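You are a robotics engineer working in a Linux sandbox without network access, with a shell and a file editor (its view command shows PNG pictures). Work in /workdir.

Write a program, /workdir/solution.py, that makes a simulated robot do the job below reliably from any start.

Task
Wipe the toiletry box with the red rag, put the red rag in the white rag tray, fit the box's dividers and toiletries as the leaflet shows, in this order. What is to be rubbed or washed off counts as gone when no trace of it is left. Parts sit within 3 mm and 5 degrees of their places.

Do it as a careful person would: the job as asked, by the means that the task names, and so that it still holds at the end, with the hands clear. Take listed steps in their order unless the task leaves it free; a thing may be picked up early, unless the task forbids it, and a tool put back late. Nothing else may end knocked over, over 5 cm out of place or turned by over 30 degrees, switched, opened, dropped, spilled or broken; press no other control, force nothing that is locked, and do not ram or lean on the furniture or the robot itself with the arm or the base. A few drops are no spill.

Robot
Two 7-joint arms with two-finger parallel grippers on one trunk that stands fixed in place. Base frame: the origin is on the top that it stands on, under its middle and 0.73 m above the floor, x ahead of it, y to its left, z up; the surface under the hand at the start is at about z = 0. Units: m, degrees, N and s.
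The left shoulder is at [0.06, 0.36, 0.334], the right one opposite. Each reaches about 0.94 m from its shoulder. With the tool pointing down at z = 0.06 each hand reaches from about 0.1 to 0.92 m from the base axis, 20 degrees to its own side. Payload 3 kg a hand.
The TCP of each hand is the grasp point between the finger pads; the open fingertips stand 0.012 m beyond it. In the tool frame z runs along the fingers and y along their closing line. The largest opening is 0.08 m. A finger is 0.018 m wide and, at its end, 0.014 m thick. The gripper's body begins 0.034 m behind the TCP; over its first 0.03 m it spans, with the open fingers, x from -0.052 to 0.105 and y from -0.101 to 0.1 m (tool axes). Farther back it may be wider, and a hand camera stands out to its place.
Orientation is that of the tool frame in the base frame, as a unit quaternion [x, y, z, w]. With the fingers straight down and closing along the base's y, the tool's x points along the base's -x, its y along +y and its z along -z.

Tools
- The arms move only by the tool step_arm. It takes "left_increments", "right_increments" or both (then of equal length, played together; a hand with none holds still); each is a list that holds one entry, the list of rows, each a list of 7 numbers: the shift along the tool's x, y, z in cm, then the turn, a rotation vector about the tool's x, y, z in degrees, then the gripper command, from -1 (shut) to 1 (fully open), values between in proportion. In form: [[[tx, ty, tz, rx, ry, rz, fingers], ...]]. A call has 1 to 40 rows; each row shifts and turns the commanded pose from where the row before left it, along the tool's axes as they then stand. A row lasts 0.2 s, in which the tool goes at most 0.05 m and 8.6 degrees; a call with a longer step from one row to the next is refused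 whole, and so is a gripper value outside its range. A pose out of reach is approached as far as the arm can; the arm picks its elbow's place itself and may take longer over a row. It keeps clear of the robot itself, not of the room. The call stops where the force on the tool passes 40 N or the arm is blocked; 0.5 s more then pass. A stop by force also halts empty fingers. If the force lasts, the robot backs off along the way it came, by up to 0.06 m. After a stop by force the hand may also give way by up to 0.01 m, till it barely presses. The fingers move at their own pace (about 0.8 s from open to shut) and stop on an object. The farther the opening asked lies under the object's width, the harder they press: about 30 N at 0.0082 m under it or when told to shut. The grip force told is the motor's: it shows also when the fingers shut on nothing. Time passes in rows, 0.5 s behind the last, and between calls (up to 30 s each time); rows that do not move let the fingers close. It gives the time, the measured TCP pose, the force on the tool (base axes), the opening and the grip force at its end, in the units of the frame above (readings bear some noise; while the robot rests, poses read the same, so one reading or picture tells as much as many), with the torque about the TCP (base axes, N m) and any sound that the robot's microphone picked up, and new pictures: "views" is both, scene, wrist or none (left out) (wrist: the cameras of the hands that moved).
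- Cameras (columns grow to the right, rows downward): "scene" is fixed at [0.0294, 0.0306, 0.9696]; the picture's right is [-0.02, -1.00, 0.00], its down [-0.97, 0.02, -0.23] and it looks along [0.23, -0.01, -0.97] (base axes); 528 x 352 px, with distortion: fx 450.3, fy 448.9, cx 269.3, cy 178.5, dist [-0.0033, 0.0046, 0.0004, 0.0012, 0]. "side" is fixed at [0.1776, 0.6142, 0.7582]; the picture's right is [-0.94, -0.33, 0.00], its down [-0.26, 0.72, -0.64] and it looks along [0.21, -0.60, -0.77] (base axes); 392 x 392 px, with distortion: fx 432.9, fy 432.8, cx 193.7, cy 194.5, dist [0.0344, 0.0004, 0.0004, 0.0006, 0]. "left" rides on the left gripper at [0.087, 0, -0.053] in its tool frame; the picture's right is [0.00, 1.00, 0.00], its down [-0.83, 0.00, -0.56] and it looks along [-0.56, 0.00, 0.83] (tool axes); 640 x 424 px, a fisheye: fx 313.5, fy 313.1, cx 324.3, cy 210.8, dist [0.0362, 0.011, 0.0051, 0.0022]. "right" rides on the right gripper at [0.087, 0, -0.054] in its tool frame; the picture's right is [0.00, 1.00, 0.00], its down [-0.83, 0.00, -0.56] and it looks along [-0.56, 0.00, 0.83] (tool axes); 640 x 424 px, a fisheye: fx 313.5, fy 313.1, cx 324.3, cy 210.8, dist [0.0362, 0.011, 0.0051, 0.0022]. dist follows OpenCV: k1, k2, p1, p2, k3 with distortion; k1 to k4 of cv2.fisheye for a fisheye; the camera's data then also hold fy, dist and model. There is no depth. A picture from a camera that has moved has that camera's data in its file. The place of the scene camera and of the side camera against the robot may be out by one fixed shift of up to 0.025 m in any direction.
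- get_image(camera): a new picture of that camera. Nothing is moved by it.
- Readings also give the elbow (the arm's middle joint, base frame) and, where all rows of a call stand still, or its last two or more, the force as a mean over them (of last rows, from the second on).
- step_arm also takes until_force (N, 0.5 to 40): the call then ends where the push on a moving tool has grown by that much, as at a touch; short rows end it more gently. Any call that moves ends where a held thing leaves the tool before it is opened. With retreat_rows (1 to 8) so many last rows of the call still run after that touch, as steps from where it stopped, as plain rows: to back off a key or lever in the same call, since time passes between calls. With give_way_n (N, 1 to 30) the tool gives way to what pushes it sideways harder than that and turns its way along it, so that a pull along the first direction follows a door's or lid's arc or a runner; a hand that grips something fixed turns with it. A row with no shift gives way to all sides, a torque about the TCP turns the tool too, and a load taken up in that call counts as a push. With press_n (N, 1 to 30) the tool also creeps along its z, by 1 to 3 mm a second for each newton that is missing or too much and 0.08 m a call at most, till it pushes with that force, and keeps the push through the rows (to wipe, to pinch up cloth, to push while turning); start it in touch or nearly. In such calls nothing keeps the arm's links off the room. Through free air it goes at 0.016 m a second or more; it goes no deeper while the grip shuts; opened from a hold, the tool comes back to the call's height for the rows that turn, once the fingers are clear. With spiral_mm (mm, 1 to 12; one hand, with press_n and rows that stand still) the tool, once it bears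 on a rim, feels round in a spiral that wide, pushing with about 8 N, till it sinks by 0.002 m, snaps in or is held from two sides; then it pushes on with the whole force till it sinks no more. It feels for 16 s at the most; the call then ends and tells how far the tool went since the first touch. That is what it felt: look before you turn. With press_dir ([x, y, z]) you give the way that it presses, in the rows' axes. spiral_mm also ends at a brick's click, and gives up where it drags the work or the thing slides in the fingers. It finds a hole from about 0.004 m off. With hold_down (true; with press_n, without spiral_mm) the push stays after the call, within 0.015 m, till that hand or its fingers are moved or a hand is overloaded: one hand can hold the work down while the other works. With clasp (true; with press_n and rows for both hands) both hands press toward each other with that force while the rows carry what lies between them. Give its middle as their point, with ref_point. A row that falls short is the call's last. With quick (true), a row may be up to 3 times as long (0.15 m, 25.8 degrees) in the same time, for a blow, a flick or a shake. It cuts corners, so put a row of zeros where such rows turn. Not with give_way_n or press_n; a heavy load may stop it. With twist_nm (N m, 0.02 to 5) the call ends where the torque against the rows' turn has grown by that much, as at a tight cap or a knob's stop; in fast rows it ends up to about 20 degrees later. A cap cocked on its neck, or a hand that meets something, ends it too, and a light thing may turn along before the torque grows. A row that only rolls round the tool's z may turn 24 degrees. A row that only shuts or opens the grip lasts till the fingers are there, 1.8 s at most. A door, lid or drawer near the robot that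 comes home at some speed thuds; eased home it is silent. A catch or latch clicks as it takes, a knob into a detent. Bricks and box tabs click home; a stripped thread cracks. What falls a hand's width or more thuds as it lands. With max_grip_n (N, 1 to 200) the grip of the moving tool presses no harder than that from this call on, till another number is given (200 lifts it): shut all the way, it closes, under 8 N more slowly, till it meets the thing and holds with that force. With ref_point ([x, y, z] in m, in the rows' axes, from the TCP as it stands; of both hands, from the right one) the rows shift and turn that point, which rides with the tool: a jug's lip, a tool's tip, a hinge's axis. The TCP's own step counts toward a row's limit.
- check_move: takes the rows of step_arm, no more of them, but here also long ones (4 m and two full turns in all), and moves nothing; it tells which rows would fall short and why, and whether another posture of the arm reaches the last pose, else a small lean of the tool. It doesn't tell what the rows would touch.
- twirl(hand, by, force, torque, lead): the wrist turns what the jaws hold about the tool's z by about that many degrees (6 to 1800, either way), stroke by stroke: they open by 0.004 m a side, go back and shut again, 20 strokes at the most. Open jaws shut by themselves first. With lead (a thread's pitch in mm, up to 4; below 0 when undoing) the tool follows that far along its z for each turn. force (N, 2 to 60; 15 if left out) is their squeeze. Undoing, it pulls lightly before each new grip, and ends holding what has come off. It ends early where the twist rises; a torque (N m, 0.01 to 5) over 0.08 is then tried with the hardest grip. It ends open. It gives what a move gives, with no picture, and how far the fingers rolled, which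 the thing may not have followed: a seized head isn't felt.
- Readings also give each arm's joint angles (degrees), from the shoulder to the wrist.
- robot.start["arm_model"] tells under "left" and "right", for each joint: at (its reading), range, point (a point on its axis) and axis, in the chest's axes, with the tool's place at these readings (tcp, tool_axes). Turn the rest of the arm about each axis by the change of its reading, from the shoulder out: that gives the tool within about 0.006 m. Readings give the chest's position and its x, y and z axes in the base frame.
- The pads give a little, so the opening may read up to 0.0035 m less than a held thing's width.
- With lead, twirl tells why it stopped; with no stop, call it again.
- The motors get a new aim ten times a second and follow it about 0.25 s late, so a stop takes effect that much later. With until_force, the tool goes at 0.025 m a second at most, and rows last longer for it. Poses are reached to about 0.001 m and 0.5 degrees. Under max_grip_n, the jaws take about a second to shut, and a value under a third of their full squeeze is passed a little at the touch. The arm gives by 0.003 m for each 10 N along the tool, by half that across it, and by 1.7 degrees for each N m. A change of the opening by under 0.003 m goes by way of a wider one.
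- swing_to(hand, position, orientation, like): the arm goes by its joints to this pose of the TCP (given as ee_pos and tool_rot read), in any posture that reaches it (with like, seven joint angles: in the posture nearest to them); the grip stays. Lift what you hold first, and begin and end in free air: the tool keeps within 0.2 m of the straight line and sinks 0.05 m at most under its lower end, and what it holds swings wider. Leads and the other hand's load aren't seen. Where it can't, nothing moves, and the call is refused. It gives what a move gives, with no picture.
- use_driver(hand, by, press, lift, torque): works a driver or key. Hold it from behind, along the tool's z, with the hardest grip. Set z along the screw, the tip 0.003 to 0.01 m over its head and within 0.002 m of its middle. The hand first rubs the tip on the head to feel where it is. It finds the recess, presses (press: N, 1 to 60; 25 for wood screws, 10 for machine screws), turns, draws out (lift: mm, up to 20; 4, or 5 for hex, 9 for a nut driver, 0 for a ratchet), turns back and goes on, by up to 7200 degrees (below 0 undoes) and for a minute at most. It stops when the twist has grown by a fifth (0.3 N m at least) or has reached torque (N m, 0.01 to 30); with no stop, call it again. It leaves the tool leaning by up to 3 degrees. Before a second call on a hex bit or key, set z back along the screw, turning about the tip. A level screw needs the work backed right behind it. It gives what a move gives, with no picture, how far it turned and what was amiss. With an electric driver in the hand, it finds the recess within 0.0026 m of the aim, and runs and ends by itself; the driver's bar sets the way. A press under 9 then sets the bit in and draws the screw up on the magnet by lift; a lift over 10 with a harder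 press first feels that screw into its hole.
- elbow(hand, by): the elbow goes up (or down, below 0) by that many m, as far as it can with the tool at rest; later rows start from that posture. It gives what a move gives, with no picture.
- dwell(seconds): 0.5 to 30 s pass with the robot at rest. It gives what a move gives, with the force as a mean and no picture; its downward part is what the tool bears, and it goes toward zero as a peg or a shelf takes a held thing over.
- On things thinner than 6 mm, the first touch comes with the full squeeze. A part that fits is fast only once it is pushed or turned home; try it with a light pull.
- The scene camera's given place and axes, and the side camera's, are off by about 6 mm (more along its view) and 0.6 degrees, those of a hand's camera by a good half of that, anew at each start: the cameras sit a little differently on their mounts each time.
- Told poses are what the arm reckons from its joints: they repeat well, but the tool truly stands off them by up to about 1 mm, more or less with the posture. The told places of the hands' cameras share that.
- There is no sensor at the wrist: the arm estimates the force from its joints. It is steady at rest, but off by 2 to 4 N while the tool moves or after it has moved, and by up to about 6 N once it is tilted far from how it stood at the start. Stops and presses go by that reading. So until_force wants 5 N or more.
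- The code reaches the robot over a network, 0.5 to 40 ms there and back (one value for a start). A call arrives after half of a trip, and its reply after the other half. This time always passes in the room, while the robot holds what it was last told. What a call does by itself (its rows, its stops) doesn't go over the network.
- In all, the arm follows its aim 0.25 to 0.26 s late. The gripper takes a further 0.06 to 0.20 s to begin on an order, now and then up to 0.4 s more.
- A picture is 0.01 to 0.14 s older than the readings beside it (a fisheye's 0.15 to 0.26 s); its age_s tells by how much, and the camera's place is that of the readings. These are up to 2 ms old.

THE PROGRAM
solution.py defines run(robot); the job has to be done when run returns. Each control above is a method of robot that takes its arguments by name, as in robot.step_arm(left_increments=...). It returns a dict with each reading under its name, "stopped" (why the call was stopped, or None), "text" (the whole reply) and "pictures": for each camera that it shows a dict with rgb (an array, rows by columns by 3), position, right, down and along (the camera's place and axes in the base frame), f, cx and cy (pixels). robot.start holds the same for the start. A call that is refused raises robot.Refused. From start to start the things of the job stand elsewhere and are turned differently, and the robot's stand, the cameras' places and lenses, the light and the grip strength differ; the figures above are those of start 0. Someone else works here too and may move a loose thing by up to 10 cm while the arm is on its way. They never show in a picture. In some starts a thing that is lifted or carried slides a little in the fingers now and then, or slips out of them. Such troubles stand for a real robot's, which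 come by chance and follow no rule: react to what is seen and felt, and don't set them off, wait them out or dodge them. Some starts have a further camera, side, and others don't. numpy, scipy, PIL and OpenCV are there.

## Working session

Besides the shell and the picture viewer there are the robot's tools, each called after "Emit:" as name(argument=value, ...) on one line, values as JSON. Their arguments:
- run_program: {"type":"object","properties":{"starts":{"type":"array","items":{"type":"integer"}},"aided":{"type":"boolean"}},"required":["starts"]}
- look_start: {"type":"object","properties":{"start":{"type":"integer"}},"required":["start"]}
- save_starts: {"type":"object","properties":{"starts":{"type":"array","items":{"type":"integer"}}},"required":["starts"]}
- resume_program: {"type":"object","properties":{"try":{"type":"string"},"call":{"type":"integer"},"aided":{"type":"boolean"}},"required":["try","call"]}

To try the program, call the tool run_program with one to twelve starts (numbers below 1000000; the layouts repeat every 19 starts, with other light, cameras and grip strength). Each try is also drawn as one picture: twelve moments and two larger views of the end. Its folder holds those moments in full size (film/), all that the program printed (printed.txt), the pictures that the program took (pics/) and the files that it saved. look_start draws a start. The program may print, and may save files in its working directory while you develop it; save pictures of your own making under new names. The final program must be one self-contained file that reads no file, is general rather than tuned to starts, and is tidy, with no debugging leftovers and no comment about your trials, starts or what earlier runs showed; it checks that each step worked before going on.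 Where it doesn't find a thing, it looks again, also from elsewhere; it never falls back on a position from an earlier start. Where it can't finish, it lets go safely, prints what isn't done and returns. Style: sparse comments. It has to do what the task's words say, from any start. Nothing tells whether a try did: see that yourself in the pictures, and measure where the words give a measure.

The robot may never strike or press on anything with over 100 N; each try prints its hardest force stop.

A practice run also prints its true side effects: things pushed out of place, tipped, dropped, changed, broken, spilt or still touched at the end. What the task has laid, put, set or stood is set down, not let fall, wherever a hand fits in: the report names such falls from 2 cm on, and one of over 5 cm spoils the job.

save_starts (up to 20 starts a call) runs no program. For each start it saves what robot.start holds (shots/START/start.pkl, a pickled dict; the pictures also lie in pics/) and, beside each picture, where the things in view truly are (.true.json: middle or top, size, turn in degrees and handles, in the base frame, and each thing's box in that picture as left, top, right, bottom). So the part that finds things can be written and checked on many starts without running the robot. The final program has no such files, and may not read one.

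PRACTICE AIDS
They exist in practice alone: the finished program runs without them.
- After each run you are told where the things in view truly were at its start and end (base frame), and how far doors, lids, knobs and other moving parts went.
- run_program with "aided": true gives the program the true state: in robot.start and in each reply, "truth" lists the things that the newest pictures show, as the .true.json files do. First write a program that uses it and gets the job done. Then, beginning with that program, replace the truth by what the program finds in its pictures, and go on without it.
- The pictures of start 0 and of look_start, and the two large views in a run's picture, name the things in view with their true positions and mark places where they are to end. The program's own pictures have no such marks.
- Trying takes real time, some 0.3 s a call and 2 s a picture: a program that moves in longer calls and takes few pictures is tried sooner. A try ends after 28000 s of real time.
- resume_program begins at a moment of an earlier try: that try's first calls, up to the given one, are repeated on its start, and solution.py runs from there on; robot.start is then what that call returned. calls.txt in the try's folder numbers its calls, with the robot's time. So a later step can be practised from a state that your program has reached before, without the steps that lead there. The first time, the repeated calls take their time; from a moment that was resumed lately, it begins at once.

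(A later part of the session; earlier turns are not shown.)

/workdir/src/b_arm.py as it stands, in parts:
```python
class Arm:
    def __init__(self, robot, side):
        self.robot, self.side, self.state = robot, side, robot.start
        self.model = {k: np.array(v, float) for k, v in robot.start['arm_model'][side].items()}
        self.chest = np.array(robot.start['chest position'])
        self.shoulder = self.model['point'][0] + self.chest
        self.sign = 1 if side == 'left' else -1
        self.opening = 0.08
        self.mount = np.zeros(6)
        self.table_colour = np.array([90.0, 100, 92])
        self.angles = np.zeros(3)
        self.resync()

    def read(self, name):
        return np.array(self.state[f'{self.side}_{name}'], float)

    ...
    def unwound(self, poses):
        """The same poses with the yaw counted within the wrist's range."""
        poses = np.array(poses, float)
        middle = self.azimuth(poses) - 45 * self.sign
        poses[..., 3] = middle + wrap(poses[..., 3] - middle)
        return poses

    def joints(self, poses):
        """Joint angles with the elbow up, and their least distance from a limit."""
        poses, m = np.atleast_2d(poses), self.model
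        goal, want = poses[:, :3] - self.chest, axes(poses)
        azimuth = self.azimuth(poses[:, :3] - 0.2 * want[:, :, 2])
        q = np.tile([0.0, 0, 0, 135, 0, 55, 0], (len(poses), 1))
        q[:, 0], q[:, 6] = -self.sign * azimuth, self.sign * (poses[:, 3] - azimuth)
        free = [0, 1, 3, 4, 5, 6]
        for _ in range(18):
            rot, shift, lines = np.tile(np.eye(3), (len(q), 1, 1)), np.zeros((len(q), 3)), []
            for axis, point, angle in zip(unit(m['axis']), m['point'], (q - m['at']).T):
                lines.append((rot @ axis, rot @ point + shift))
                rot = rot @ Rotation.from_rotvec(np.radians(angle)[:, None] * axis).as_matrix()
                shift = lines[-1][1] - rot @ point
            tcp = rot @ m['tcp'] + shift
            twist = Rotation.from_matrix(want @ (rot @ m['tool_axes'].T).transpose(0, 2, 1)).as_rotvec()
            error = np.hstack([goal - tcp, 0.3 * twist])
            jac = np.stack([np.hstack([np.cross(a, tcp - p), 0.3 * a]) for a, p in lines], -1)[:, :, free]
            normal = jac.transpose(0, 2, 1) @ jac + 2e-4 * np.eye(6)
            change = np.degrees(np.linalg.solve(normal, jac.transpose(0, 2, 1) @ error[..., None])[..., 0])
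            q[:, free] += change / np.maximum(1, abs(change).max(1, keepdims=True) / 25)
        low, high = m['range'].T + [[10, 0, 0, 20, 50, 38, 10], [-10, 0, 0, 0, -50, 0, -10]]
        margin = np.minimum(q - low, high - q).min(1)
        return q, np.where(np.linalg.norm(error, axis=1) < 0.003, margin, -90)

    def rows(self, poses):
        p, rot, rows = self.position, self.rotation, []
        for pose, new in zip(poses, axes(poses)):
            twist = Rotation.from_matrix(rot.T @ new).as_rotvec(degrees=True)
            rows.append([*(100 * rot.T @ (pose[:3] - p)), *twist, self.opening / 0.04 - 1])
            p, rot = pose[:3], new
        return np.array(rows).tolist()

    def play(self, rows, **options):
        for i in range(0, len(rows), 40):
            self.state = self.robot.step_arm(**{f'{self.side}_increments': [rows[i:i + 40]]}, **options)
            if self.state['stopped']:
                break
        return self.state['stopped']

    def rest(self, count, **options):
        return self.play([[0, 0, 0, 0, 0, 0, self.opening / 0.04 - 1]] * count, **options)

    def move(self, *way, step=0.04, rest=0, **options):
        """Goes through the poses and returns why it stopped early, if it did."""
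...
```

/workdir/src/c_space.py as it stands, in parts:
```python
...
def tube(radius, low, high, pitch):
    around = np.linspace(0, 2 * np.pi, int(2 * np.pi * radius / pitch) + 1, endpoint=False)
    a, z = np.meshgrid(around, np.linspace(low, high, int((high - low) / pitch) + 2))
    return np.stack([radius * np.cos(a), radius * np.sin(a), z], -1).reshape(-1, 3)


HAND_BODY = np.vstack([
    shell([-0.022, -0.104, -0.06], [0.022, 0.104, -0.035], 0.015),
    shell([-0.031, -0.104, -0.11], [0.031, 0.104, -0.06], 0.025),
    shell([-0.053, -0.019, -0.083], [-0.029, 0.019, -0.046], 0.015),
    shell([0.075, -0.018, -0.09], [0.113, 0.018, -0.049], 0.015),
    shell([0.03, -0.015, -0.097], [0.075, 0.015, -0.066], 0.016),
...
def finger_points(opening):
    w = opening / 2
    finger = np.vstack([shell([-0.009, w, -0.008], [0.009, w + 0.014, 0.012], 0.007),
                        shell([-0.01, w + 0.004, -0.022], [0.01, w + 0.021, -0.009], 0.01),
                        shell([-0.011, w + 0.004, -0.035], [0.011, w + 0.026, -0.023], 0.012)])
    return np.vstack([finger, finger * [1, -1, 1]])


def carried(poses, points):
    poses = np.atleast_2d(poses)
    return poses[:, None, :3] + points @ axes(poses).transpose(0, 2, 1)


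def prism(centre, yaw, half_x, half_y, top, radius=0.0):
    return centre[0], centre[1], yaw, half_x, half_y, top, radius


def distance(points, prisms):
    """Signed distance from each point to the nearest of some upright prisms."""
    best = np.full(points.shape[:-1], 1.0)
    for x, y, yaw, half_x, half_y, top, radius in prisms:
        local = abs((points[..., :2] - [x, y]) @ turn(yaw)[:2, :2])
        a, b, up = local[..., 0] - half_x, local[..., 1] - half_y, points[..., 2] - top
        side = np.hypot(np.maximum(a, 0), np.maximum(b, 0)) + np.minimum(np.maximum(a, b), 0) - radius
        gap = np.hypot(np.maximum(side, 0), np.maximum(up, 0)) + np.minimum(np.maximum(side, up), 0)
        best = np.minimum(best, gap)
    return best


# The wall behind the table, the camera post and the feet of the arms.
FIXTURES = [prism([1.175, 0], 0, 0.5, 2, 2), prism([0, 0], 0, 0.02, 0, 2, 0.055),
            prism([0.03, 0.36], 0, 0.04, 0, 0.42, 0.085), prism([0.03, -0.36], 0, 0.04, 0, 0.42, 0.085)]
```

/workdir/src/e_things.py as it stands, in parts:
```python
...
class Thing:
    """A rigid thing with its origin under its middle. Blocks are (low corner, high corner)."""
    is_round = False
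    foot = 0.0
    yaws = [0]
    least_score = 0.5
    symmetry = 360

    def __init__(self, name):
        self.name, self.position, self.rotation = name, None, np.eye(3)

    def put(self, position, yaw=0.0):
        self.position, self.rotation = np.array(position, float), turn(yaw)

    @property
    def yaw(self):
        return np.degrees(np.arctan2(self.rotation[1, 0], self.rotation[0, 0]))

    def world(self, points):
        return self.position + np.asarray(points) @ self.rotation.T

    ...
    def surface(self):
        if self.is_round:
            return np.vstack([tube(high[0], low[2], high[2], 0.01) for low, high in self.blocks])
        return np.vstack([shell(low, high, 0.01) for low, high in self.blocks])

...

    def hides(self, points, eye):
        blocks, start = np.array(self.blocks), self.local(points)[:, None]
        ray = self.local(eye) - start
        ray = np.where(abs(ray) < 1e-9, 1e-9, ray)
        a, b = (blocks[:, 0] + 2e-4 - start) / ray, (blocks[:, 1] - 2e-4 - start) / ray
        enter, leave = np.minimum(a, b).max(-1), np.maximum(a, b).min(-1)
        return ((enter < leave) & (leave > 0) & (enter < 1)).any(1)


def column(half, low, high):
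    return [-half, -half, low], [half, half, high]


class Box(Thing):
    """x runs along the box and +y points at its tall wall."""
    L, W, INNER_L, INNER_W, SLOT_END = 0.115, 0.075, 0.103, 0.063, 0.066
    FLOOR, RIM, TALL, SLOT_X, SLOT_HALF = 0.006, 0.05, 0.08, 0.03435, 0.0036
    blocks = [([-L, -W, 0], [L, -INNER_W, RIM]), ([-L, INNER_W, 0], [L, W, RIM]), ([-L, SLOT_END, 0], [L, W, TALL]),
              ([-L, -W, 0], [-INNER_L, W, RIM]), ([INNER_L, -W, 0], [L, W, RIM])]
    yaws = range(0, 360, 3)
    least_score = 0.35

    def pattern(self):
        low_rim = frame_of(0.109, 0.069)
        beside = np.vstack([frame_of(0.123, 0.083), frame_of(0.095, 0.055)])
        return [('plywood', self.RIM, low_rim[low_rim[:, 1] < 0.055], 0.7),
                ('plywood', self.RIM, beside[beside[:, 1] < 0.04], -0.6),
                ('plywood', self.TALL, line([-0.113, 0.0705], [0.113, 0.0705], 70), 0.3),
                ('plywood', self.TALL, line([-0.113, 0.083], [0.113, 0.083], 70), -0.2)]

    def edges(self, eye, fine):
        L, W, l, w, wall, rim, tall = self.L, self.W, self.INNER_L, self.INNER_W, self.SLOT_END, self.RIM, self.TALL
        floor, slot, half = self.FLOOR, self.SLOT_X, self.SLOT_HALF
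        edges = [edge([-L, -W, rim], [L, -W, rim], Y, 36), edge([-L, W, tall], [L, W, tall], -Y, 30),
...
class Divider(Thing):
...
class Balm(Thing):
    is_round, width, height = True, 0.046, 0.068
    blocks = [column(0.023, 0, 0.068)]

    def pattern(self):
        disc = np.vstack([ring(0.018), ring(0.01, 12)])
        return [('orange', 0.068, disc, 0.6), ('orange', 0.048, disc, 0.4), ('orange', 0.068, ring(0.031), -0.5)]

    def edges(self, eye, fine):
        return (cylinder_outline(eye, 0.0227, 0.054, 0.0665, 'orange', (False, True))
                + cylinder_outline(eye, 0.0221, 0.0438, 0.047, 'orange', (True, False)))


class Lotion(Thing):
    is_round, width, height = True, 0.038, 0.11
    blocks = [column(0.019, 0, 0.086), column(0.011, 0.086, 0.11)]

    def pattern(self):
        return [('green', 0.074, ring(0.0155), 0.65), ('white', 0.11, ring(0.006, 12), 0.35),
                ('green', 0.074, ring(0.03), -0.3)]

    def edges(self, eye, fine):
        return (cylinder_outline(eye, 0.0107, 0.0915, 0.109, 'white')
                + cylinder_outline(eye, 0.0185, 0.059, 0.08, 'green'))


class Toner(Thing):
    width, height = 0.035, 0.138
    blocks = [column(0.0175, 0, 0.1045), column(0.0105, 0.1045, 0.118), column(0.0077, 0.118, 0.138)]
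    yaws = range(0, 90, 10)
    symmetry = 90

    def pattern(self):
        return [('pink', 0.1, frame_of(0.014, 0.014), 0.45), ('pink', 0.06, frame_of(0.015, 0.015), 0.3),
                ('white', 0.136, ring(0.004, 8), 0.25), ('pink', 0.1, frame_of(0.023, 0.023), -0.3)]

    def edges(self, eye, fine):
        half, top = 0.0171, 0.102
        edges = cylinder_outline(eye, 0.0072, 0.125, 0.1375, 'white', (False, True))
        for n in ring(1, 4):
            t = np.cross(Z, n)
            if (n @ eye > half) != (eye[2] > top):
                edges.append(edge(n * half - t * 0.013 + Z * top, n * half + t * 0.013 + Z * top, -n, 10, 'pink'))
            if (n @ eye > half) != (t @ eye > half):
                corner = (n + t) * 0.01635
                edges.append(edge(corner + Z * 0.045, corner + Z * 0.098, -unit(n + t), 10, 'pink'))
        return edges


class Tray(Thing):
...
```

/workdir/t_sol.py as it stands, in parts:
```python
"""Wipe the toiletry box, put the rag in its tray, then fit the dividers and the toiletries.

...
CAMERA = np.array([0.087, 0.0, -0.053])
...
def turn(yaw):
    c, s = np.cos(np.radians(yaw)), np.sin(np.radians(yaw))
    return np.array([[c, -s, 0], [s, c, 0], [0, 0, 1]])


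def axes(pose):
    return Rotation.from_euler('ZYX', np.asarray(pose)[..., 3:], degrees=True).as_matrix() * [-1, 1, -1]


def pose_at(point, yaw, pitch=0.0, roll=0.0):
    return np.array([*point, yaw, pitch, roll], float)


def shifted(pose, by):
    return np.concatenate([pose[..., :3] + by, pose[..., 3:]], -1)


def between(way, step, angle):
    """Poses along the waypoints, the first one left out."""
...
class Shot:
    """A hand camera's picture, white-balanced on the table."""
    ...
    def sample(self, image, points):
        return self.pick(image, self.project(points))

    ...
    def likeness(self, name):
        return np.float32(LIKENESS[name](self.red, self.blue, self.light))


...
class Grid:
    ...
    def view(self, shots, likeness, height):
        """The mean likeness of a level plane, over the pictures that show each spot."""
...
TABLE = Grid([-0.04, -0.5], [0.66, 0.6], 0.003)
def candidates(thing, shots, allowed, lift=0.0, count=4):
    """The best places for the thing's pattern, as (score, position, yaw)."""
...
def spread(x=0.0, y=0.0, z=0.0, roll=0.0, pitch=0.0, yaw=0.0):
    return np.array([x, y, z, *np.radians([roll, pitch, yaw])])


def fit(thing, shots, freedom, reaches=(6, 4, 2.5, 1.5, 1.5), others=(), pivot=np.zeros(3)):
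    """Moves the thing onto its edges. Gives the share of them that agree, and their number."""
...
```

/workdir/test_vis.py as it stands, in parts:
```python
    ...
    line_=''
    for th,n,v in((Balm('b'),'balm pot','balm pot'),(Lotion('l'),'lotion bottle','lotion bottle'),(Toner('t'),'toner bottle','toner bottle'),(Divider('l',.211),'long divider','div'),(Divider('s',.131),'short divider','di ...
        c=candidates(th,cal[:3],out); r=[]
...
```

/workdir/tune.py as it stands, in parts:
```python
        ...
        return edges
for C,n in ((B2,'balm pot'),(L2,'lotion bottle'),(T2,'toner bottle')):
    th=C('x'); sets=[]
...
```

```bash
cd /workdir && python3 - <<'EOF'
s=open('src/c_space.py').read()
a=s.index('def distance'); b=s.index('# The wall behind')
s=s[:a]+'''def distance(points, prisms, most=0.04):
    """Signed distance from each point to the nearest of some upright prisms, up to a limit."""
    flat = points.reshape(-1, 3)
    best = np.full(len(flat), most)
    for x, y, yaw, half_x, half_y, top, radius in prisms:
        bound = abs(turn(yaw)[:2, :2]) @ [half_x, half_y] + radius + most
        near = np.flatnonzero((flat[:, 2] < top + most) & (abs(flat[:, 0] - x) < bound[0])
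                              & (abs(flat[:, 1] - y) < bound[1]))
        local = abs((flat[near, :2] - [x, y]) @ turn(yaw)[:2, :2])
        a, b, up = local[:, 0] - half_x, local[:, 1] - half_y, flat[near, 2] - top
        side = np.hypot(np.maximum(a, 0), np.maximum(b, 0)) + np.minimum(np.maximum(a, b), 0) - radius
        gap = np.hypot(np.maximum(side, 0), np.maximum(up, 0)) + np.minimum(np.maximum(side, up), 0)
        best[near] = np.minimum(best[near], gap)
    return best.reshape(points.shape[:-1])


'''+s[b:]
open('src/c_space.py','w').write(s)

s=open('src/b_arm.py').read()
s=s.replace("""        margin = np.minimum(q - low, high - q).min(1)
""","""        forearm = np.linspace(lines[3][1], lines[5][1], 8)
        from_post = np.linalg.norm(forearm[..., :2], axis=-1).min(0)
        margin = np.minimum(np.minimum(q - low, high - q).min(1), (from_post - 0.13) * 300)
""")
s=s.replace("[[10, 0, 0, 20, 50, 38, 10], [-10, 0, 0, 0, -50, 0, -10]]","[[10, 0, 0, 35, 50, 36, 10], [-10, 0, 0, 0, -50, 0, -10]]")
s=s.replace("""        self.opening = 0.08
""","""        self.opening, self.load = 0.08, None
""")
s=s.replace("""    def play(self""","""    def can_follow(self, way):
        poses = between([self.pose, *way], 0.12, 30.0)
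        try:
            reply = self.robot.check_move(**{f'{self.side}_increments': [self.rows(poses)]})
        except self.robot.Refused:
            return False
        return f'{self.side} hand would fall short' not in reply

    def play(self""")
s=s.rstrip('\n')+'''

    def settle(self, pose, within=0.0006):
        for _ in range(3):
            twist = np.degrees(Rotation.from_matrix(self.rotation.T @ axes(pose)).magnitude())
            if np.linalg.norm(self.position - pose[:3]) < within and twist < 500 * within:
                break
            self.move(pose, step=0.01)

    def set_fingers(self, opening):
        self.opening = float(np.clip(opening, 0, 0.08))
        self.rest(2)

    def lift_elbow(self):
        try:
            self.state = self.robot.swing_to(hand=self.side, position=self.position.tolist(),
                                             orientation=self.read('tool_rot').tolist(),
                                             like=self.joints(self.pose)[0][0].tolist())
        except self.robot.Refused:
            pass

'''
open('src/b_arm.py','w').write(s)

s=open('src/e_things.py').read()
s=s.replace("""    def hides(self, points, eye):""","""    def grips(self):
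        \"\"\"Ways to hold it, as (pitch, height, offset toward the camera, merit).\"\"\"
        own, found = [], []
        for low, high in self.blocks:
            own.append(prism([0, 0], 0, *((0, 0, high[2], high[0]) if self.is_round else high)))
        for pitch in (0, 10, -10, 20, 32, 44):
            for height in self.grip_heights:
                for offset in self.grip_offsets:
                    pose = pose_at([-offset, 0, height], 0, pitch)
                    if distance(carried(pose, HAND_BODY), own).min() > 0.0015:
                        found.append((pitch, height, offset, self.merit(pitch, height, offset)))
        return np.array(found)

    def merit(self, pitch, height, offset):
        return -0.08 * abs(pitch - 8) - 400 * (height - min(self.grip_heights)) - 400 * abs(offset)

    def hides(self, points, eye):""")
s=s.replace("""    symmetry = 360

    def __init__(self, name):
        self.name, self.position, self.rotation = name, None, np.eye(3)
""","""    symmetry = 15
    grip_offsets = [0.0]

    def __init__(self, name):
        self.name, self.position, self.rotation = name, None, np.eye(3)
""")
s=s.replace("""    yaws = range(0, 360, 3)
""","""    yaws = range(0, 360, 3)
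    symmetry = 360
""")
s=s.replace("""    least_score = 0.3
    symmetry = 180
""","""    least_score = 0.3
    symmetry = 180
    width, height = 2 * HALF, HEIGHT
    grip_heights = [0.032, 0.038]
    grip_offsets = [0.0, 0.015, -0.015, 0.03, -0.03]
""")
s=s.replace("""    def pattern(self):
        def strip""","""    def merit(self, pitch, height, offset):
        return -0.15 * abs(pitch - 12) - 300 * (height - 0.032) - 200 * abs(offset - 0.012)

    def pattern(self):
        def strip""")
s=s.replace("""    blocks = [column(0.023, 0, 0.068)]
""","""    blocks = [column(0.023, 0, 0.068)]
    grip_heights = [0.0605, 0.064]
""")
s=s.replace("""column(0.011, 0.086, 0.11)]
""","""column(0.011, 0.086, 0.11)]
    grip_heights = [0.078, 0.081]
""")
s=s.replace("""    yaws = range(0, 90, 10)
""","""    grip_heights = [0.088, 0.1055, 0.108]
    grip_offsets = [0.0, -0.003]
    yaws = range(0, 90, 15)
""")
open('src/e_things.py','w').write(s)
EOF
cat > src/g_scene.py <<'EOF'

class Clutter:
    """How high unknown things can be, given where the bare table has been seen."""
    PITCH, LEVELS = 0.01, 29

    def __init__(self):
        self.grid = Grid([-0.1, -0.75], [0.72, 0.7], self.PITCH).points
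        self.heights = (np.arange(self.LEVELS) + 0.3) * self.PITCH
        self.voxels = self.grid[:, :, None] + self.heights[:, None] * Z
        self.solid = np.ones(self.voxels.shape[:3], bool)
        self.solid[self.grid[:, 0, 0] < 0.45, :, 17:] = False
        self.field = None

    def carve(self, shot):
        bare = cv2.erode(np.uint8(shot.likeness('table') * shot.open), np.ones((4, 4), np.uint8))
        self.solid[self.solid] = shot.sample(bare, self.voxels[self.solid]) < 0.5
        self.field = None

    def vacate(self, prisms):
        self.solid[distance(self.grid, prisms) < 0.013] = False
        self.field = None

    def shape(self):
        x = self.grid[:, :, 0]
        ground = ndimage.binary_opening(self.solid[:, :, 0], np.ones((2, 2)))
        standing = np.cumprod(self.solid, 2).astype(bool) & ground[:, :, None]
        # Toward the wall stand leaflets, which are hollow and lean back.
        front = np.where(ground & (x > 0.45), x, 9).min(0)
        leaning = self.solid & (self.heights < (1.8 * (x - front) + 0.035)[:, :, None])
        return np.where((x > 0.45)[:, :, None], leaning, standing)

    def distance(self, points):
        if self.field is None:
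            solid = np.pad(self.shape(), ((0, 0), (0, 0), (0, 6)))
            self.field = (ndimage.distance_transform_edt(~solid) - 1) * self.PITCH
        cells = (points - self.voxels[0, 0, 0]) / self.PITCH
        return ndimage.map_coordinates(self.field, np.moveaxis(cells, -1, 0), order=1, mode='nearest')


class Rag:
    name = 'rag'
    HANGING = tube(0.07, -0.1, -0.04, 0.03)

    def __init__(self):
        self.position = self.cells = None

    def find(self, shots):
        red = TABLE.view(shots, 'red', 0.015) > 0.35
        red = ndimage.binary_opening(ndimage.binary_fill_holes(ndimage.binary_closing(red, np.ones((6, 6)))),
                                     np.ones((4, 4)))
        labels, count = ndimage.label(red)
        areas = ndimage.sum(red, labels, range(1, count + 1)) * TABLE.pitch ** 2
        if count == 0 or areas.max() < 0.003:
            return False
        mask = labels == areas.argmax() + 1
        self.cells, self.depth = TABLE.points[mask], ndimage.distance_transform_edt(mask)[mask] * TABLE.pitch
        self.position = self.cells.mean(0)
        long_way = np.linalg.eigh(np.cov(self.cells[:, :2].T))[1][:, 1]
        self.yaw = np.degrees(np.arctan2(long_way[1], long_way[0]))
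        return True

    def prisms(self):
        return [prism(cell, 0, 0, 0, 0.03, 0.012) for cell in self.cells[::23]]


class Scene:
    def __init__(self):
        self.box, self.tray, self.rag = Box('toiletry box'), Tray('rag tray'), Rag()
        self.long = Divider('long divider', 0.211)
        self.shorts = [Divider('first short divider', 0.131), Divider('second short divider', 0.131)]
        self.toiletries = [Balm('balm pot'), Lotion('lotion bottle'), Toner('toner bottle')]
        self.parts = [*self.shorts, self.long, *self.toiletries]
        self.clutter = Clutter()
        # Where the fitted parts sit, in the box's frame.
        self.fitted = {}

    def solids(self, *skip):
        return [t for t in (self.box, self.tray, *self.parts) if t.position is not None and t not in skip]

    def gap(self, points, skip=()):
        prisms = [p for thing in self.solids(*skip) for p in thing.prisms()]
        return np.minimum.reduce([distance(points, prisms), distance(points, FIXTURES) + 0.004,
                                  self.clutter.distance(points), points[..., 2] + 0.012])

    def clearance(self, poses, opening, skip=()):
        return self.gap(carried(poses, np.vstack([HAND_BODY, finger_points(opening)])), skip).min(1)

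    def follow_box(self):
        for part, (position, rotation) in self.fitted.items():
            part.position, part.rotation = self.box.world(position), self.box.rotation @ rotation

    def refine(self, thing, shots, error=0.006):
        """Fits the thing from where it is believed to be, and tells how well it fits."""
        nearest = min(np.linalg.norm(shot.origin - thing.position - Z * thing.blocks[-1][1][2]) for shot in shots)
        reaches = np.maximum(np.array([1, 0.6, 0.35, 0, 0]) * min(error * 315 / nearest, 16), [4, 4, 2.5, 1.5, 1.5])
        freedom = spread(0.01, 0.01, 0.0008, yaw=0 if thing.is_round else 10)
        if thing is self.box:
            freedom = spread(0.01, 0.01, 0.0012, 0.15, 0.15, 10)
        others = [t for t in self.solids(thing, self.tray) if not (thing in self.fitted and isinstance(t, Divider)
                                                                   and isinstance(thing, Divider))]
        share, count = fit(thing, shots, freedom, reaches, others)
        return share * min(1, count / (90 if thing is self.box else 22))

    def locate(self, thing, shots, within=np.inf):
        """Finds a thing that stands on the table, first where it was and then all around."""
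        before = thing.position, thing.rotation
        good = 0.55 if isinstance(thing, (Box, Divider)) else 0.5
        if thing.position is not None and thing is not self.tray:
            thing.put([*thing.position[:2], thing.foot], thing.yaw)
            if self.refine(thing, shots) > good + 0.1 and np.linalg.norm(thing.position - before[0]) < 0.008:
                return self.found(thing)
        taken = [prism(t.position, t.yaw, t.L, t.W, 1) if t is self.box else p
                 for t in self.solids(thing, self.tray) for p in t.prisms()[:1]
                 if t is self.box or type(t) is type(thing)]
        allowed = distance(TABLE.points, taken) > 0.012
        if before[0] is not None:
            allowed &= np.linalg.norm(TABLE.points - before[0], axis=-1) < within
        ranked = []
        for score, position, yaw in candidates(thing, shots, allowed):
            if thing is self.tray:
                thing.put(position, yaw)
                return self.found(thing)
            for start in thing.yaws if isinstance(thing, Toner) else [yaw]:
                thing.put(position, start)
                quality = self.refine(thing, shots)
                if quality > good:
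                    ranked.append((score + quality, thing.position, thing.rotation))
        thing.position, thing.rotation = max(ranked, key=lambda r: r[0])[1:] if ranked else before
        return bool(ranked) and self.found(thing)

    def found(self, thing):
        footprint = [prism(thing.position, thing.yaw, Box.L, Box.W, 1)] if thing is self.box else thing.prisms()
        if isinstance(thing, Divider):
            footprint.append(prism(thing.position, thing.yaw, 0.05, 0.02, 1))
        self.clutter.vacate(footprint)
        self.follow_box()
        return True

EOF
cat > src/h_hands.py <<'EOF'

class Trouble(Exception):
    """A step went wrong in a way that another try may mend."""


def camera_at(point, yaw, pitch):
    pose = pose_at(point, yaw, pitch)
    return shifted(pose, -axes(pose) @ CAMERA)


def at_height(pose, z):
    return shifted(pose, Z * (z - pose[..., 2:3]))


class Hands:
    """Moves the arms clear of the scene, and looks at it."""
    PARK = {'left': pose_at([0.38, 0.5, 0.36], 10, 15), 'right': pose_at([0.34, -0.58, 0.36], -25, 15)}

    def __init__(self, robot):
        self.robot, self.scene = robot, Scene()
        self.left, self.right = self.arms = Arm(robot, 'left'), Arm(robot, 'right')
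        self.active = None

    def snap(self, arm):
        shot = Shot(self.robot.get_image(camera=arm.side)['pictures'][arm.side], arm)
        self.scene.clutter.carve(shot)
        return shot

    def rating(self, arm, poses, opening, skip=(), rise=0.09, least=0.003):
        """Above zero for poses that the arm can take and leave upward; more is better."""
        margin = np.minimum(arm.joints(poses)[1], arm.joints(shifted(poses, Z * rise))[1])
        gap = np.full(len(poses), -1.0)
        if (margin > 0).any():
            gap[margin > 0] = self.scene.clearance(poses[margin > 0], opening, skip)
        return np.where(gap > least, 4 * np.sqrt(1000 * gap.clip(0, 0.02)) + 2 * np.sqrt(margin.clip(0, 16)), -1000)

    def room(self, arm, poses):
        gap = self.scene.clearance(poses, max(arm.opening, arm.width), [arm.load])
        if arm.load is self.scene.rag:
            gap = np.minimum(gap, self.scene.gap(poses[:, None, :3] + Rag.HANGING).min(1))
        elif arm.load:
            points = (arm.load.world(arm.load.surface()) - arm.position) @ arm.rotation
            gap = np.minimum(gap, self.scene.gap(carried(poses, points), [arm.load]).min(1))
        return gap

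    def route(self, arm, goal):
        start = arm.pose
        need = min(0.016, *self.room(arm, shifted(np.array([start, goal]), Z * 0.4)) - 0.001)
        slack = min(0, *arm.joints([start, goal])[1]) - 1
        hub = np.array([0.36, 0.02 * arm.sign])
        for detour in (False, True):
            for height in np.arange(max(start[2], goal[2]), 0.44, 0.02):
                a, b = at_height(start, height), at_height(goal, height)
                across = [a, np.r_[hub, a[2:]], np.r_[hub, b[2:]], b] if detour else [a, b]
                if self.room(arm, np.vstack([a, between(across, 0.02, 10)])).min() < need:
                    continue
                if arm.joints(between([start, *across, goal], 0.03, 15))[1].min() < slack:
                    continue
                if arm.can_follow([*across, goal]):
                    return [*across, goal]
                break

    def go(self, arm, goal):
        """Up, across and down again, as low as is safe."""
        if self.active not in (arm, None):
            self.park(self.active)
        self.active = arm
        goal = arm.unwound(goal)
        way = self.route(arm, goal)
        if way is None:
            raise Trouble('no clear way for the arm')
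        self.run(arm, *way, step=0.025 if arm.load else 0.04, rest=1)
        if np.linalg.norm(arm.position - goal[:3]) > 0.01:
            raise Trouble('the arm fell short')

    def run(self, arm, *way, **options):
        """Moves with the load in mind, and tells whether a touch ended the move."""
        load = arm.load if isinstance(arm.load, Thing) else None
        if load:
            position, rotation = (load.position - arm.position) @ arm.rotation, arm.rotation.T @ load.rotation
        stopped = arm.move(*way, **options)
        if load:
            load.position, load.rotation = arm.position + arm.rotation @ position, arm.rotation @ rotation
        self.check_load(arm)
        if stopped and 'until_force' not in options and 'press_n' not in options:
            raise Trouble(stopped)
        return bool(stopped)

    def check_load(self, arm):
        if arm.load and arm.width < arm.held_width - max(0.0015, 0.15 * arm.held_width):
            load, arm.load = arm.load, None
            raise Trouble(f'the {load.name} slipped out')

    def park(self, arm):
        self.go(arm, self.PARK[arm.side])
        if abs(arm.read('joint angles')[2]) > 25 and not arm.load:
            arm.lift_elbow()
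        self.active = None

    def look_at(self, arm, point, height, yaw=None):
        """Takes a picture from above the point, with the hand turned to about that yaw."""
        yaw = arm.angles[0] if yaw is None else yaw
        poses, costs = [], []
        for pitch in (34, 22, 10):
            for turned in range(-180, 180, 15):
                for rise in (0, 0.05):
                    back = turn(yaw + turned) @ X * (height - point[2]) * np.tan(np.radians(34 - pitch)) * 0.6
                    poses.append(camera_at([*(point - back)[:2], height + rise], yaw + turned, pitch))
                    costs.append(0.12 * abs(turned) + 0.3 * (34 - pitch) + 60 * rise)
        poses = arm.unwound(poses)
        ratings = self.rating(arm, poses, 0.08, [arm.load], rise=0)
        ratings[self.room(arm, poses) < 0.02] = -1000
        for k in np.argsort(costs - ratings)[:5]:
            if ratings[k] > 0:
                try:
                    self.go(arm, poses[k])
                    return self.snap(arm)
                except Trouble:
                    continue
        raise Trouble('no place to look from')

EOF
cat > exp_div.py <<'EOF'
import pickle
LOG=[]
_snap=Hands.snap
def snap(self,arm,name=None):
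    r=self.robot.get_image(camera=arm.side); pic=r['pictures'][arm.side]
    LOG.append(dict(name=len(LOG),side=arm.side,pic=pic,truth=r.get('truth'),pose=arm.pose,pos=arm.position,rot=arm.rotation,width=arm.width,mount=arm.mount.copy()))
    shot=Shot(pic,arm); self.scene.clutter.carve(shot); return shot
Hands.snap=snap
EOF
echo ok
```

```text
ok
```

```bash
cd /workdir; ls; wc -l src/*.py; cat src/a_head.py src/b_arm.py src/c_space.py
```

```text
data.py
dbg.py
ex1_body.py
ex2_body.py
ex3_body.py
ex4_body.py
ex5_body.py
ex6_body.py
ex7_body.py
exp_collect.py
exp_div.py
explib.py
fitgeo.py
floor.py
mont.py
pics
prep.py
runs
shots
showlog.py
solution.py
src
start0
t_sol.py
test_vis.py
tune.py
v
vis0.py
vis1.py
   53 src/a_head.py
  130 src/b_arm.py
   63 src/c_space.py
  119 src/d_shot.py
  249 src/e_things.py
  144 src/f_find.py
  138 src/g_scene.py
  121 src/h_hands.py
 1017 total
"""Wipe the toiletry box, put the rag in its tray, then fit the dividers and the toiletries.

Lengths are in metres and angles in degrees. A hand pose is (x, y, z, yaw, pitch, roll):
at zero angles the fingers point down and the hand camera is on the robot's side.
"""
import cv2
import numpy as np
from scipy import ndimage
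from scipy.optimize import least_squares
from scipy.spatial.transform import Rotation

X, Y, Z = np.eye(3)
CAMERA = np.array([0.087, 0.0, -0.053])
CAMERA_PITCH = 34.0


class Failure(Exception):
    pass


def wrap(angle, period=360.0):
    return (angle + period / 2) % period - period / 2


def unit(v):
    return v / np.maximum(np.linalg.norm(v, axis=-1, keepdims=True), 1e-12)


def turn(yaw):
    c, s = np.cos(np.radians(yaw)), np.sin(np.radians(yaw))
    return np.array([[c, -s, 0], [s, c, 0], [0, 0, 1]])


def axes(pose):
    return Rotation.from_euler('ZYX', np.asarray(pose)[..., 3:], degrees=True).as_matrix() * [-1, 1, -1]


def pose_at(point, yaw, pitch=0.0, roll=0.0):
    return np.array([*point, yaw, pitch, roll], float)


def shifted(pose, by):
    return np.concatenate([pose[..., :3] + by, pose[..., 3:]], -1)


def between(way, step, angle):
    """Poses along the waypoints, the first one left out."""
    poses = []
    for a, b in zip(way, way[1:]):
        n = max(1, np.linalg.norm(b[:3] - a[:3]) / step, np.linalg.norm(b[3:] - a[3:]) / angle)
        poses += list(np.linspace(a, b, int(np.ceil(n)) + 1)[1:])
    return np.array(poses)


class Arm:
    def __init__(self, robot, side):
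        self.robot, self.side, self.state = robot, side, robot.start
        self.model = {k: np.array(v, float) for k, v in robot.start['arm_model'][side].items()}
        self.chest = np.array(robot.start['chest position'])
        self.shoulder = self.model['point'][0] + self.chest
        self.sign = 1 if side == 'left' else -1
        self.opening, self.load = 0.08, None
        self.mount = np.zeros(6)
        self.table_colour = np.array([90.0, 100, 92])
        self.angles = np.zeros(3)
        self.resync()

    def read(self, name):
        return np.array(self.state[f'{self.side}_{name}'], float)

    @property
    def position(self):
        return self.read('ee_pos')

    @property
    def rotation(self):
        return Rotation.from_quat(self.read('tool_rot')).as_matrix()

    @property
    def width(self):
        return float(self.read('gripper_width'))

    @property
    def pose(self):
        return np.concatenate([self.position, self.angles])

    def resync(self):
        angles = Rotation.from_matrix(self.rotation * [-1, 1, -1]).as_euler('ZYX', degrees=True)
        self.angles = self.angles + wrap(angles - self.angles)

    def azimuth(self, points):
        d = np.asarray(points)[..., :2] - self.shoulder[:2]
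        return np.degrees(np.arctan2(d[..., 1], d[..., 0]))

    def unwound(self, poses):
        """The same poses with the yaw counted within the wrist's range."""
        poses = np.array(poses, float)
        middle = self.azimuth(poses) - 45 * self.sign
        poses[..., 3] = middle + wrap(poses[..., 3] - middle)
        return poses

    def joints(self, poses):
        """Joint angles with the elbow up, and their least distance from a limit."""
        poses, m = np.atleast_2d(poses), self.model
        goal, want = poses[:, :3] - self.chest, axes(poses)
        azimuth = self.azimuth(poses[:, :3] - 0.2 * want[:, :, 2])
        q = np.tile([0.0, 0, 0, 135, 0, 55, 0], (len(poses), 1))
        q[:, 0], q[:, 6] = -self.sign * azimuth, self.sign * (poses[:, 3] - azimuth)
        free = [0, 1, 3, 4, 5, 6]
        for _ in range(18):
            rot, shift, lines = np.tile(np.eye(3), (len(q), 1, 1)), np.zeros((len(q), 3)), []
            for axis, point, angle in zip(unit(m['axis']), m['point'], (q - m['at']).T):
                lines.append((rot @ axis, rot @ point + shift))
                rot = rot @ Rotation.from_rotvec(np.radians(angle)[:, None] * axis).as_matrix()
                shift = lines[-1][1] - rot @ point
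            tcp = rot @ m['tcp'] + shift
            twist = Rotation.from_matrix(want @ (rot @ m['tool_axes'].T).transpose(0, 2, 1)).as_rotvec()
            error = np.hstack([goal - tcp, 0.3 * twist])
            jac = np.stack([np.hstack([np.cross(a, tcp - p), 0.3 * a]) for a, p in lines], -1)[:, :, free]
            normal = jac.transpose(0, 2, 1) @ jac + 2e-4 * np.eye(6)
            change = np.degrees(np.linalg.solve(normal, jac.transpose(0, 2, 1) @ error[..., None])[..., 0])
            q[:, free] += change / np.maximum(1, abs(change).max(1, keepdims=True) / 25)
        low, high = m['range'].T + [[10, 0, 0, 35, 50, 36, 10], [-10, 0, 0, 0, -50, 0, -10]]
        forearm = np.linspace(lines[3][1], lines[5][1], 8)
        from_post = np.linalg.norm(forearm[..., :2], axis=-1).min(0)
        margin = np.minimum(np.minimum(q - low, high - q).min(1), (from_post - 0.13) * 300)
        return q, np.where(np.linalg.norm(error, axis=1) < 0.003, margin, -90)

    def rows(self, poses):
        p, rot, rows = self.position, self.rotation, []
        for pose, new in zip(poses, axes(poses)):
            twist = Rotation.from_matrix(rot.T @ new).as_rotvec(degrees=True)
            rows.append([*(100 * rot.T @ (pose[:3] - p)), *twist, self.opening / 0.04 - 1])
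            p, rot = pose[:3], new
        return np.array(rows).tolist()

    def can_follow(self, way):
        poses = between([self.pose, *way], 0.12, 30.0)
        try:
            reply = self.robot.check_move(**{f'{self.side}_increments': [self.rows(poses)]})
        except self.robot.Refused:
            return False
        return f'{self.side} hand would fall short' not in reply

    def play(self, rows, **options):
        for i in range(0, len(rows), 40):
            self.state = self.robot.step_arm(**{f'{self.side}_increments': [rows[i:i + 40]]}, **options)
            if self.state['stopped']:
                break
        return self.state['stopped']

    def rest(self, count, **options):
        return self.play([[0, 0, 0, 0, 0, 0, self.opening / 0.04 - 1]] * count, **options)

    def move(self, *way, step=0.04, rest=0, **options):
        """Goes through the poses and returns why it stopped early, if it did."""
        poses = between([self.pose, *way], step, 7.0)
        stopped = self.play(self.rows(np.vstack([poses] + [poses[-1:]] * rest)), **options)
        self.angles = poses[-1, 3:].copy()
        if np.degrees(Rotation.from_matrix(self.rotation.T @ axes(poses[-1])).magnitude()) > 1.4:
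            self.resync()
            self.angles = self.unwound(self.pose)[3:] if stopped else self.angles
        return stopped

    def settle(self, pose, within=0.0006):
        for _ in range(3):
            twist = np.degrees(Rotation.from_matrix(self.rotation.T @ axes(pose)).magnitude())
            if np.linalg.norm(self.position - pose[:3]) < within and twist < 500 * within:
                break
            self.move(pose, step=0.01)

    def set_fingers(self, opening):
        self.opening = float(np.clip(opening, 0, 0.08))
        self.rest(2)

    def lift_elbow(self):
        try:
            self.state = self.robot.swing_to(hand=self.side, position=self.position.tolist(),
                                             orientation=self.read('tool_rot').tolist(),
                                             like=self.joints(self.pose)[0][0].tolist())
        except self.robot.Refused:
            pass


def shell(low, high, pitch):
    """Points on the faces of a block."""
    lines = [np.linspace(a, b, int(np.ceil((b - a) / pitch)) + 1) for a, b in zip(low, high)]
    grid = np.stack(np.meshgrid(*lines), -1).reshape(-1, len(low))
    return grid[(np.isclose(grid, low) | np.isclose(grid, high)).any(1)]


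def tube(radius, low, high, pitch):
    around = np.linspace(0, 2 * np.pi, int(2 * np.pi * radius / pitch) + 1, endpoint=False)
    a, z = np.meshgrid(around, np.linspace(low, high, int((high - low) / pitch) + 2))
    return np.stack([radius * np.cos(a), radius * np.sin(a), z], -1).reshape(-1, 3)


HAND_BODY = np.vstack([
    shell([-0.022, -0.104, -0.06], [0.022, 0.104, -0.035], 0.015),
    shell([-0.031, -0.104, -0.11], [0.031, 0.104, -0.06], 0.025),
    shell([-0.053, -0.019, -0.083], [-0.029, 0.019, -0.046], 0.015),
    shell([0.075, -0.018, -0.09], [0.113, 0.018, -0.049], 0.015),
    shell([0.03, -0.015, -0.097], [0.075, 0.015, -0.066], 0.016),
    shell([-0.03, -0.095, -0.155], [0.03, 0.095, -0.13], 0.04),
    tube(0.05, -0.16, -0.11, 0.03),
    tube(0.065, -0.3, -0.19, 0.045),
])


def finger_points(opening):
    w = opening / 2
    finger = np.vstack([shell([-0.009, w, -0.008], [0.009, w + 0.014, 0.012], 0.007),
                        shell([-0.01, w + 0.004, -0.022], [0.01, w + 0.021, -0.009], 0.01),
                        shell([-0.011, w + 0.004, -0.035], [0.011, w + 0.026, -0.023], 0.012)])
    return np.vstack([finger, finger * [1, -1, 1]])


def carried(poses, points):
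    poses = np.atleast_2d(poses)
    return poses[:, None, :3] + points @ axes(poses).transpose(0, 2, 1)


def prism(centre, yaw, half_x, half_y, top, radius=0.0):
    return centre[0], centre[1], yaw, half_x, half_y, top, radius


def distance(points, prisms, most=0.04):
    """Signed distance from each point to the nearest of some upright prisms, up to a limit."""
    flat = points.reshape(-1, 3)
    best = np.full(len(flat), most)
    for x, y, yaw, half_x, half_y, top, radius in prisms:
        bound = abs(turn(yaw)[:2, :2]) @ [half_x, half_y] + radius + most
        near = np.flatnonzero((flat[:, 2] < top + most) & (abs(flat[:, 0] - x) < bound[0])
                              & (abs(flat[:, 1] - y) < bound[1]))
        local = abs((flat[near, :2] - [x, y]) @ turn(yaw)[:2, :2])
        a, b, up = local[:, 0] - half_x, local[:, 1] - half_y, flat[near, 2] - top
        side = np.hypot(np.maximum(a, 0), np.maximum(b, 0)) + np.minimum(np.maximum(a, b), 0) - radius
        gap = np.hypot(np.maximum(side, 0), np.maximum(up, 0)) + np.minimum(np.maximum(side, up), 0)
        best[near] = np.minimum(best[near], gap)
    return best.reshape(points.shape[:-1])


# The wall behind the table, the camera post and the feet of the arms.
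FIXTURES = [prism([1.175, 0], 0, 0.5, 2, 2), prism([0, 0], 0, 0.02, 0, 2, 0.055),
            prism([0.03, 0.36], 0, 0.04, 0, 0.42, 0.085), prism([0.03, -0.36], 0, 0.04, 0, 0.42, 0.085)]
```

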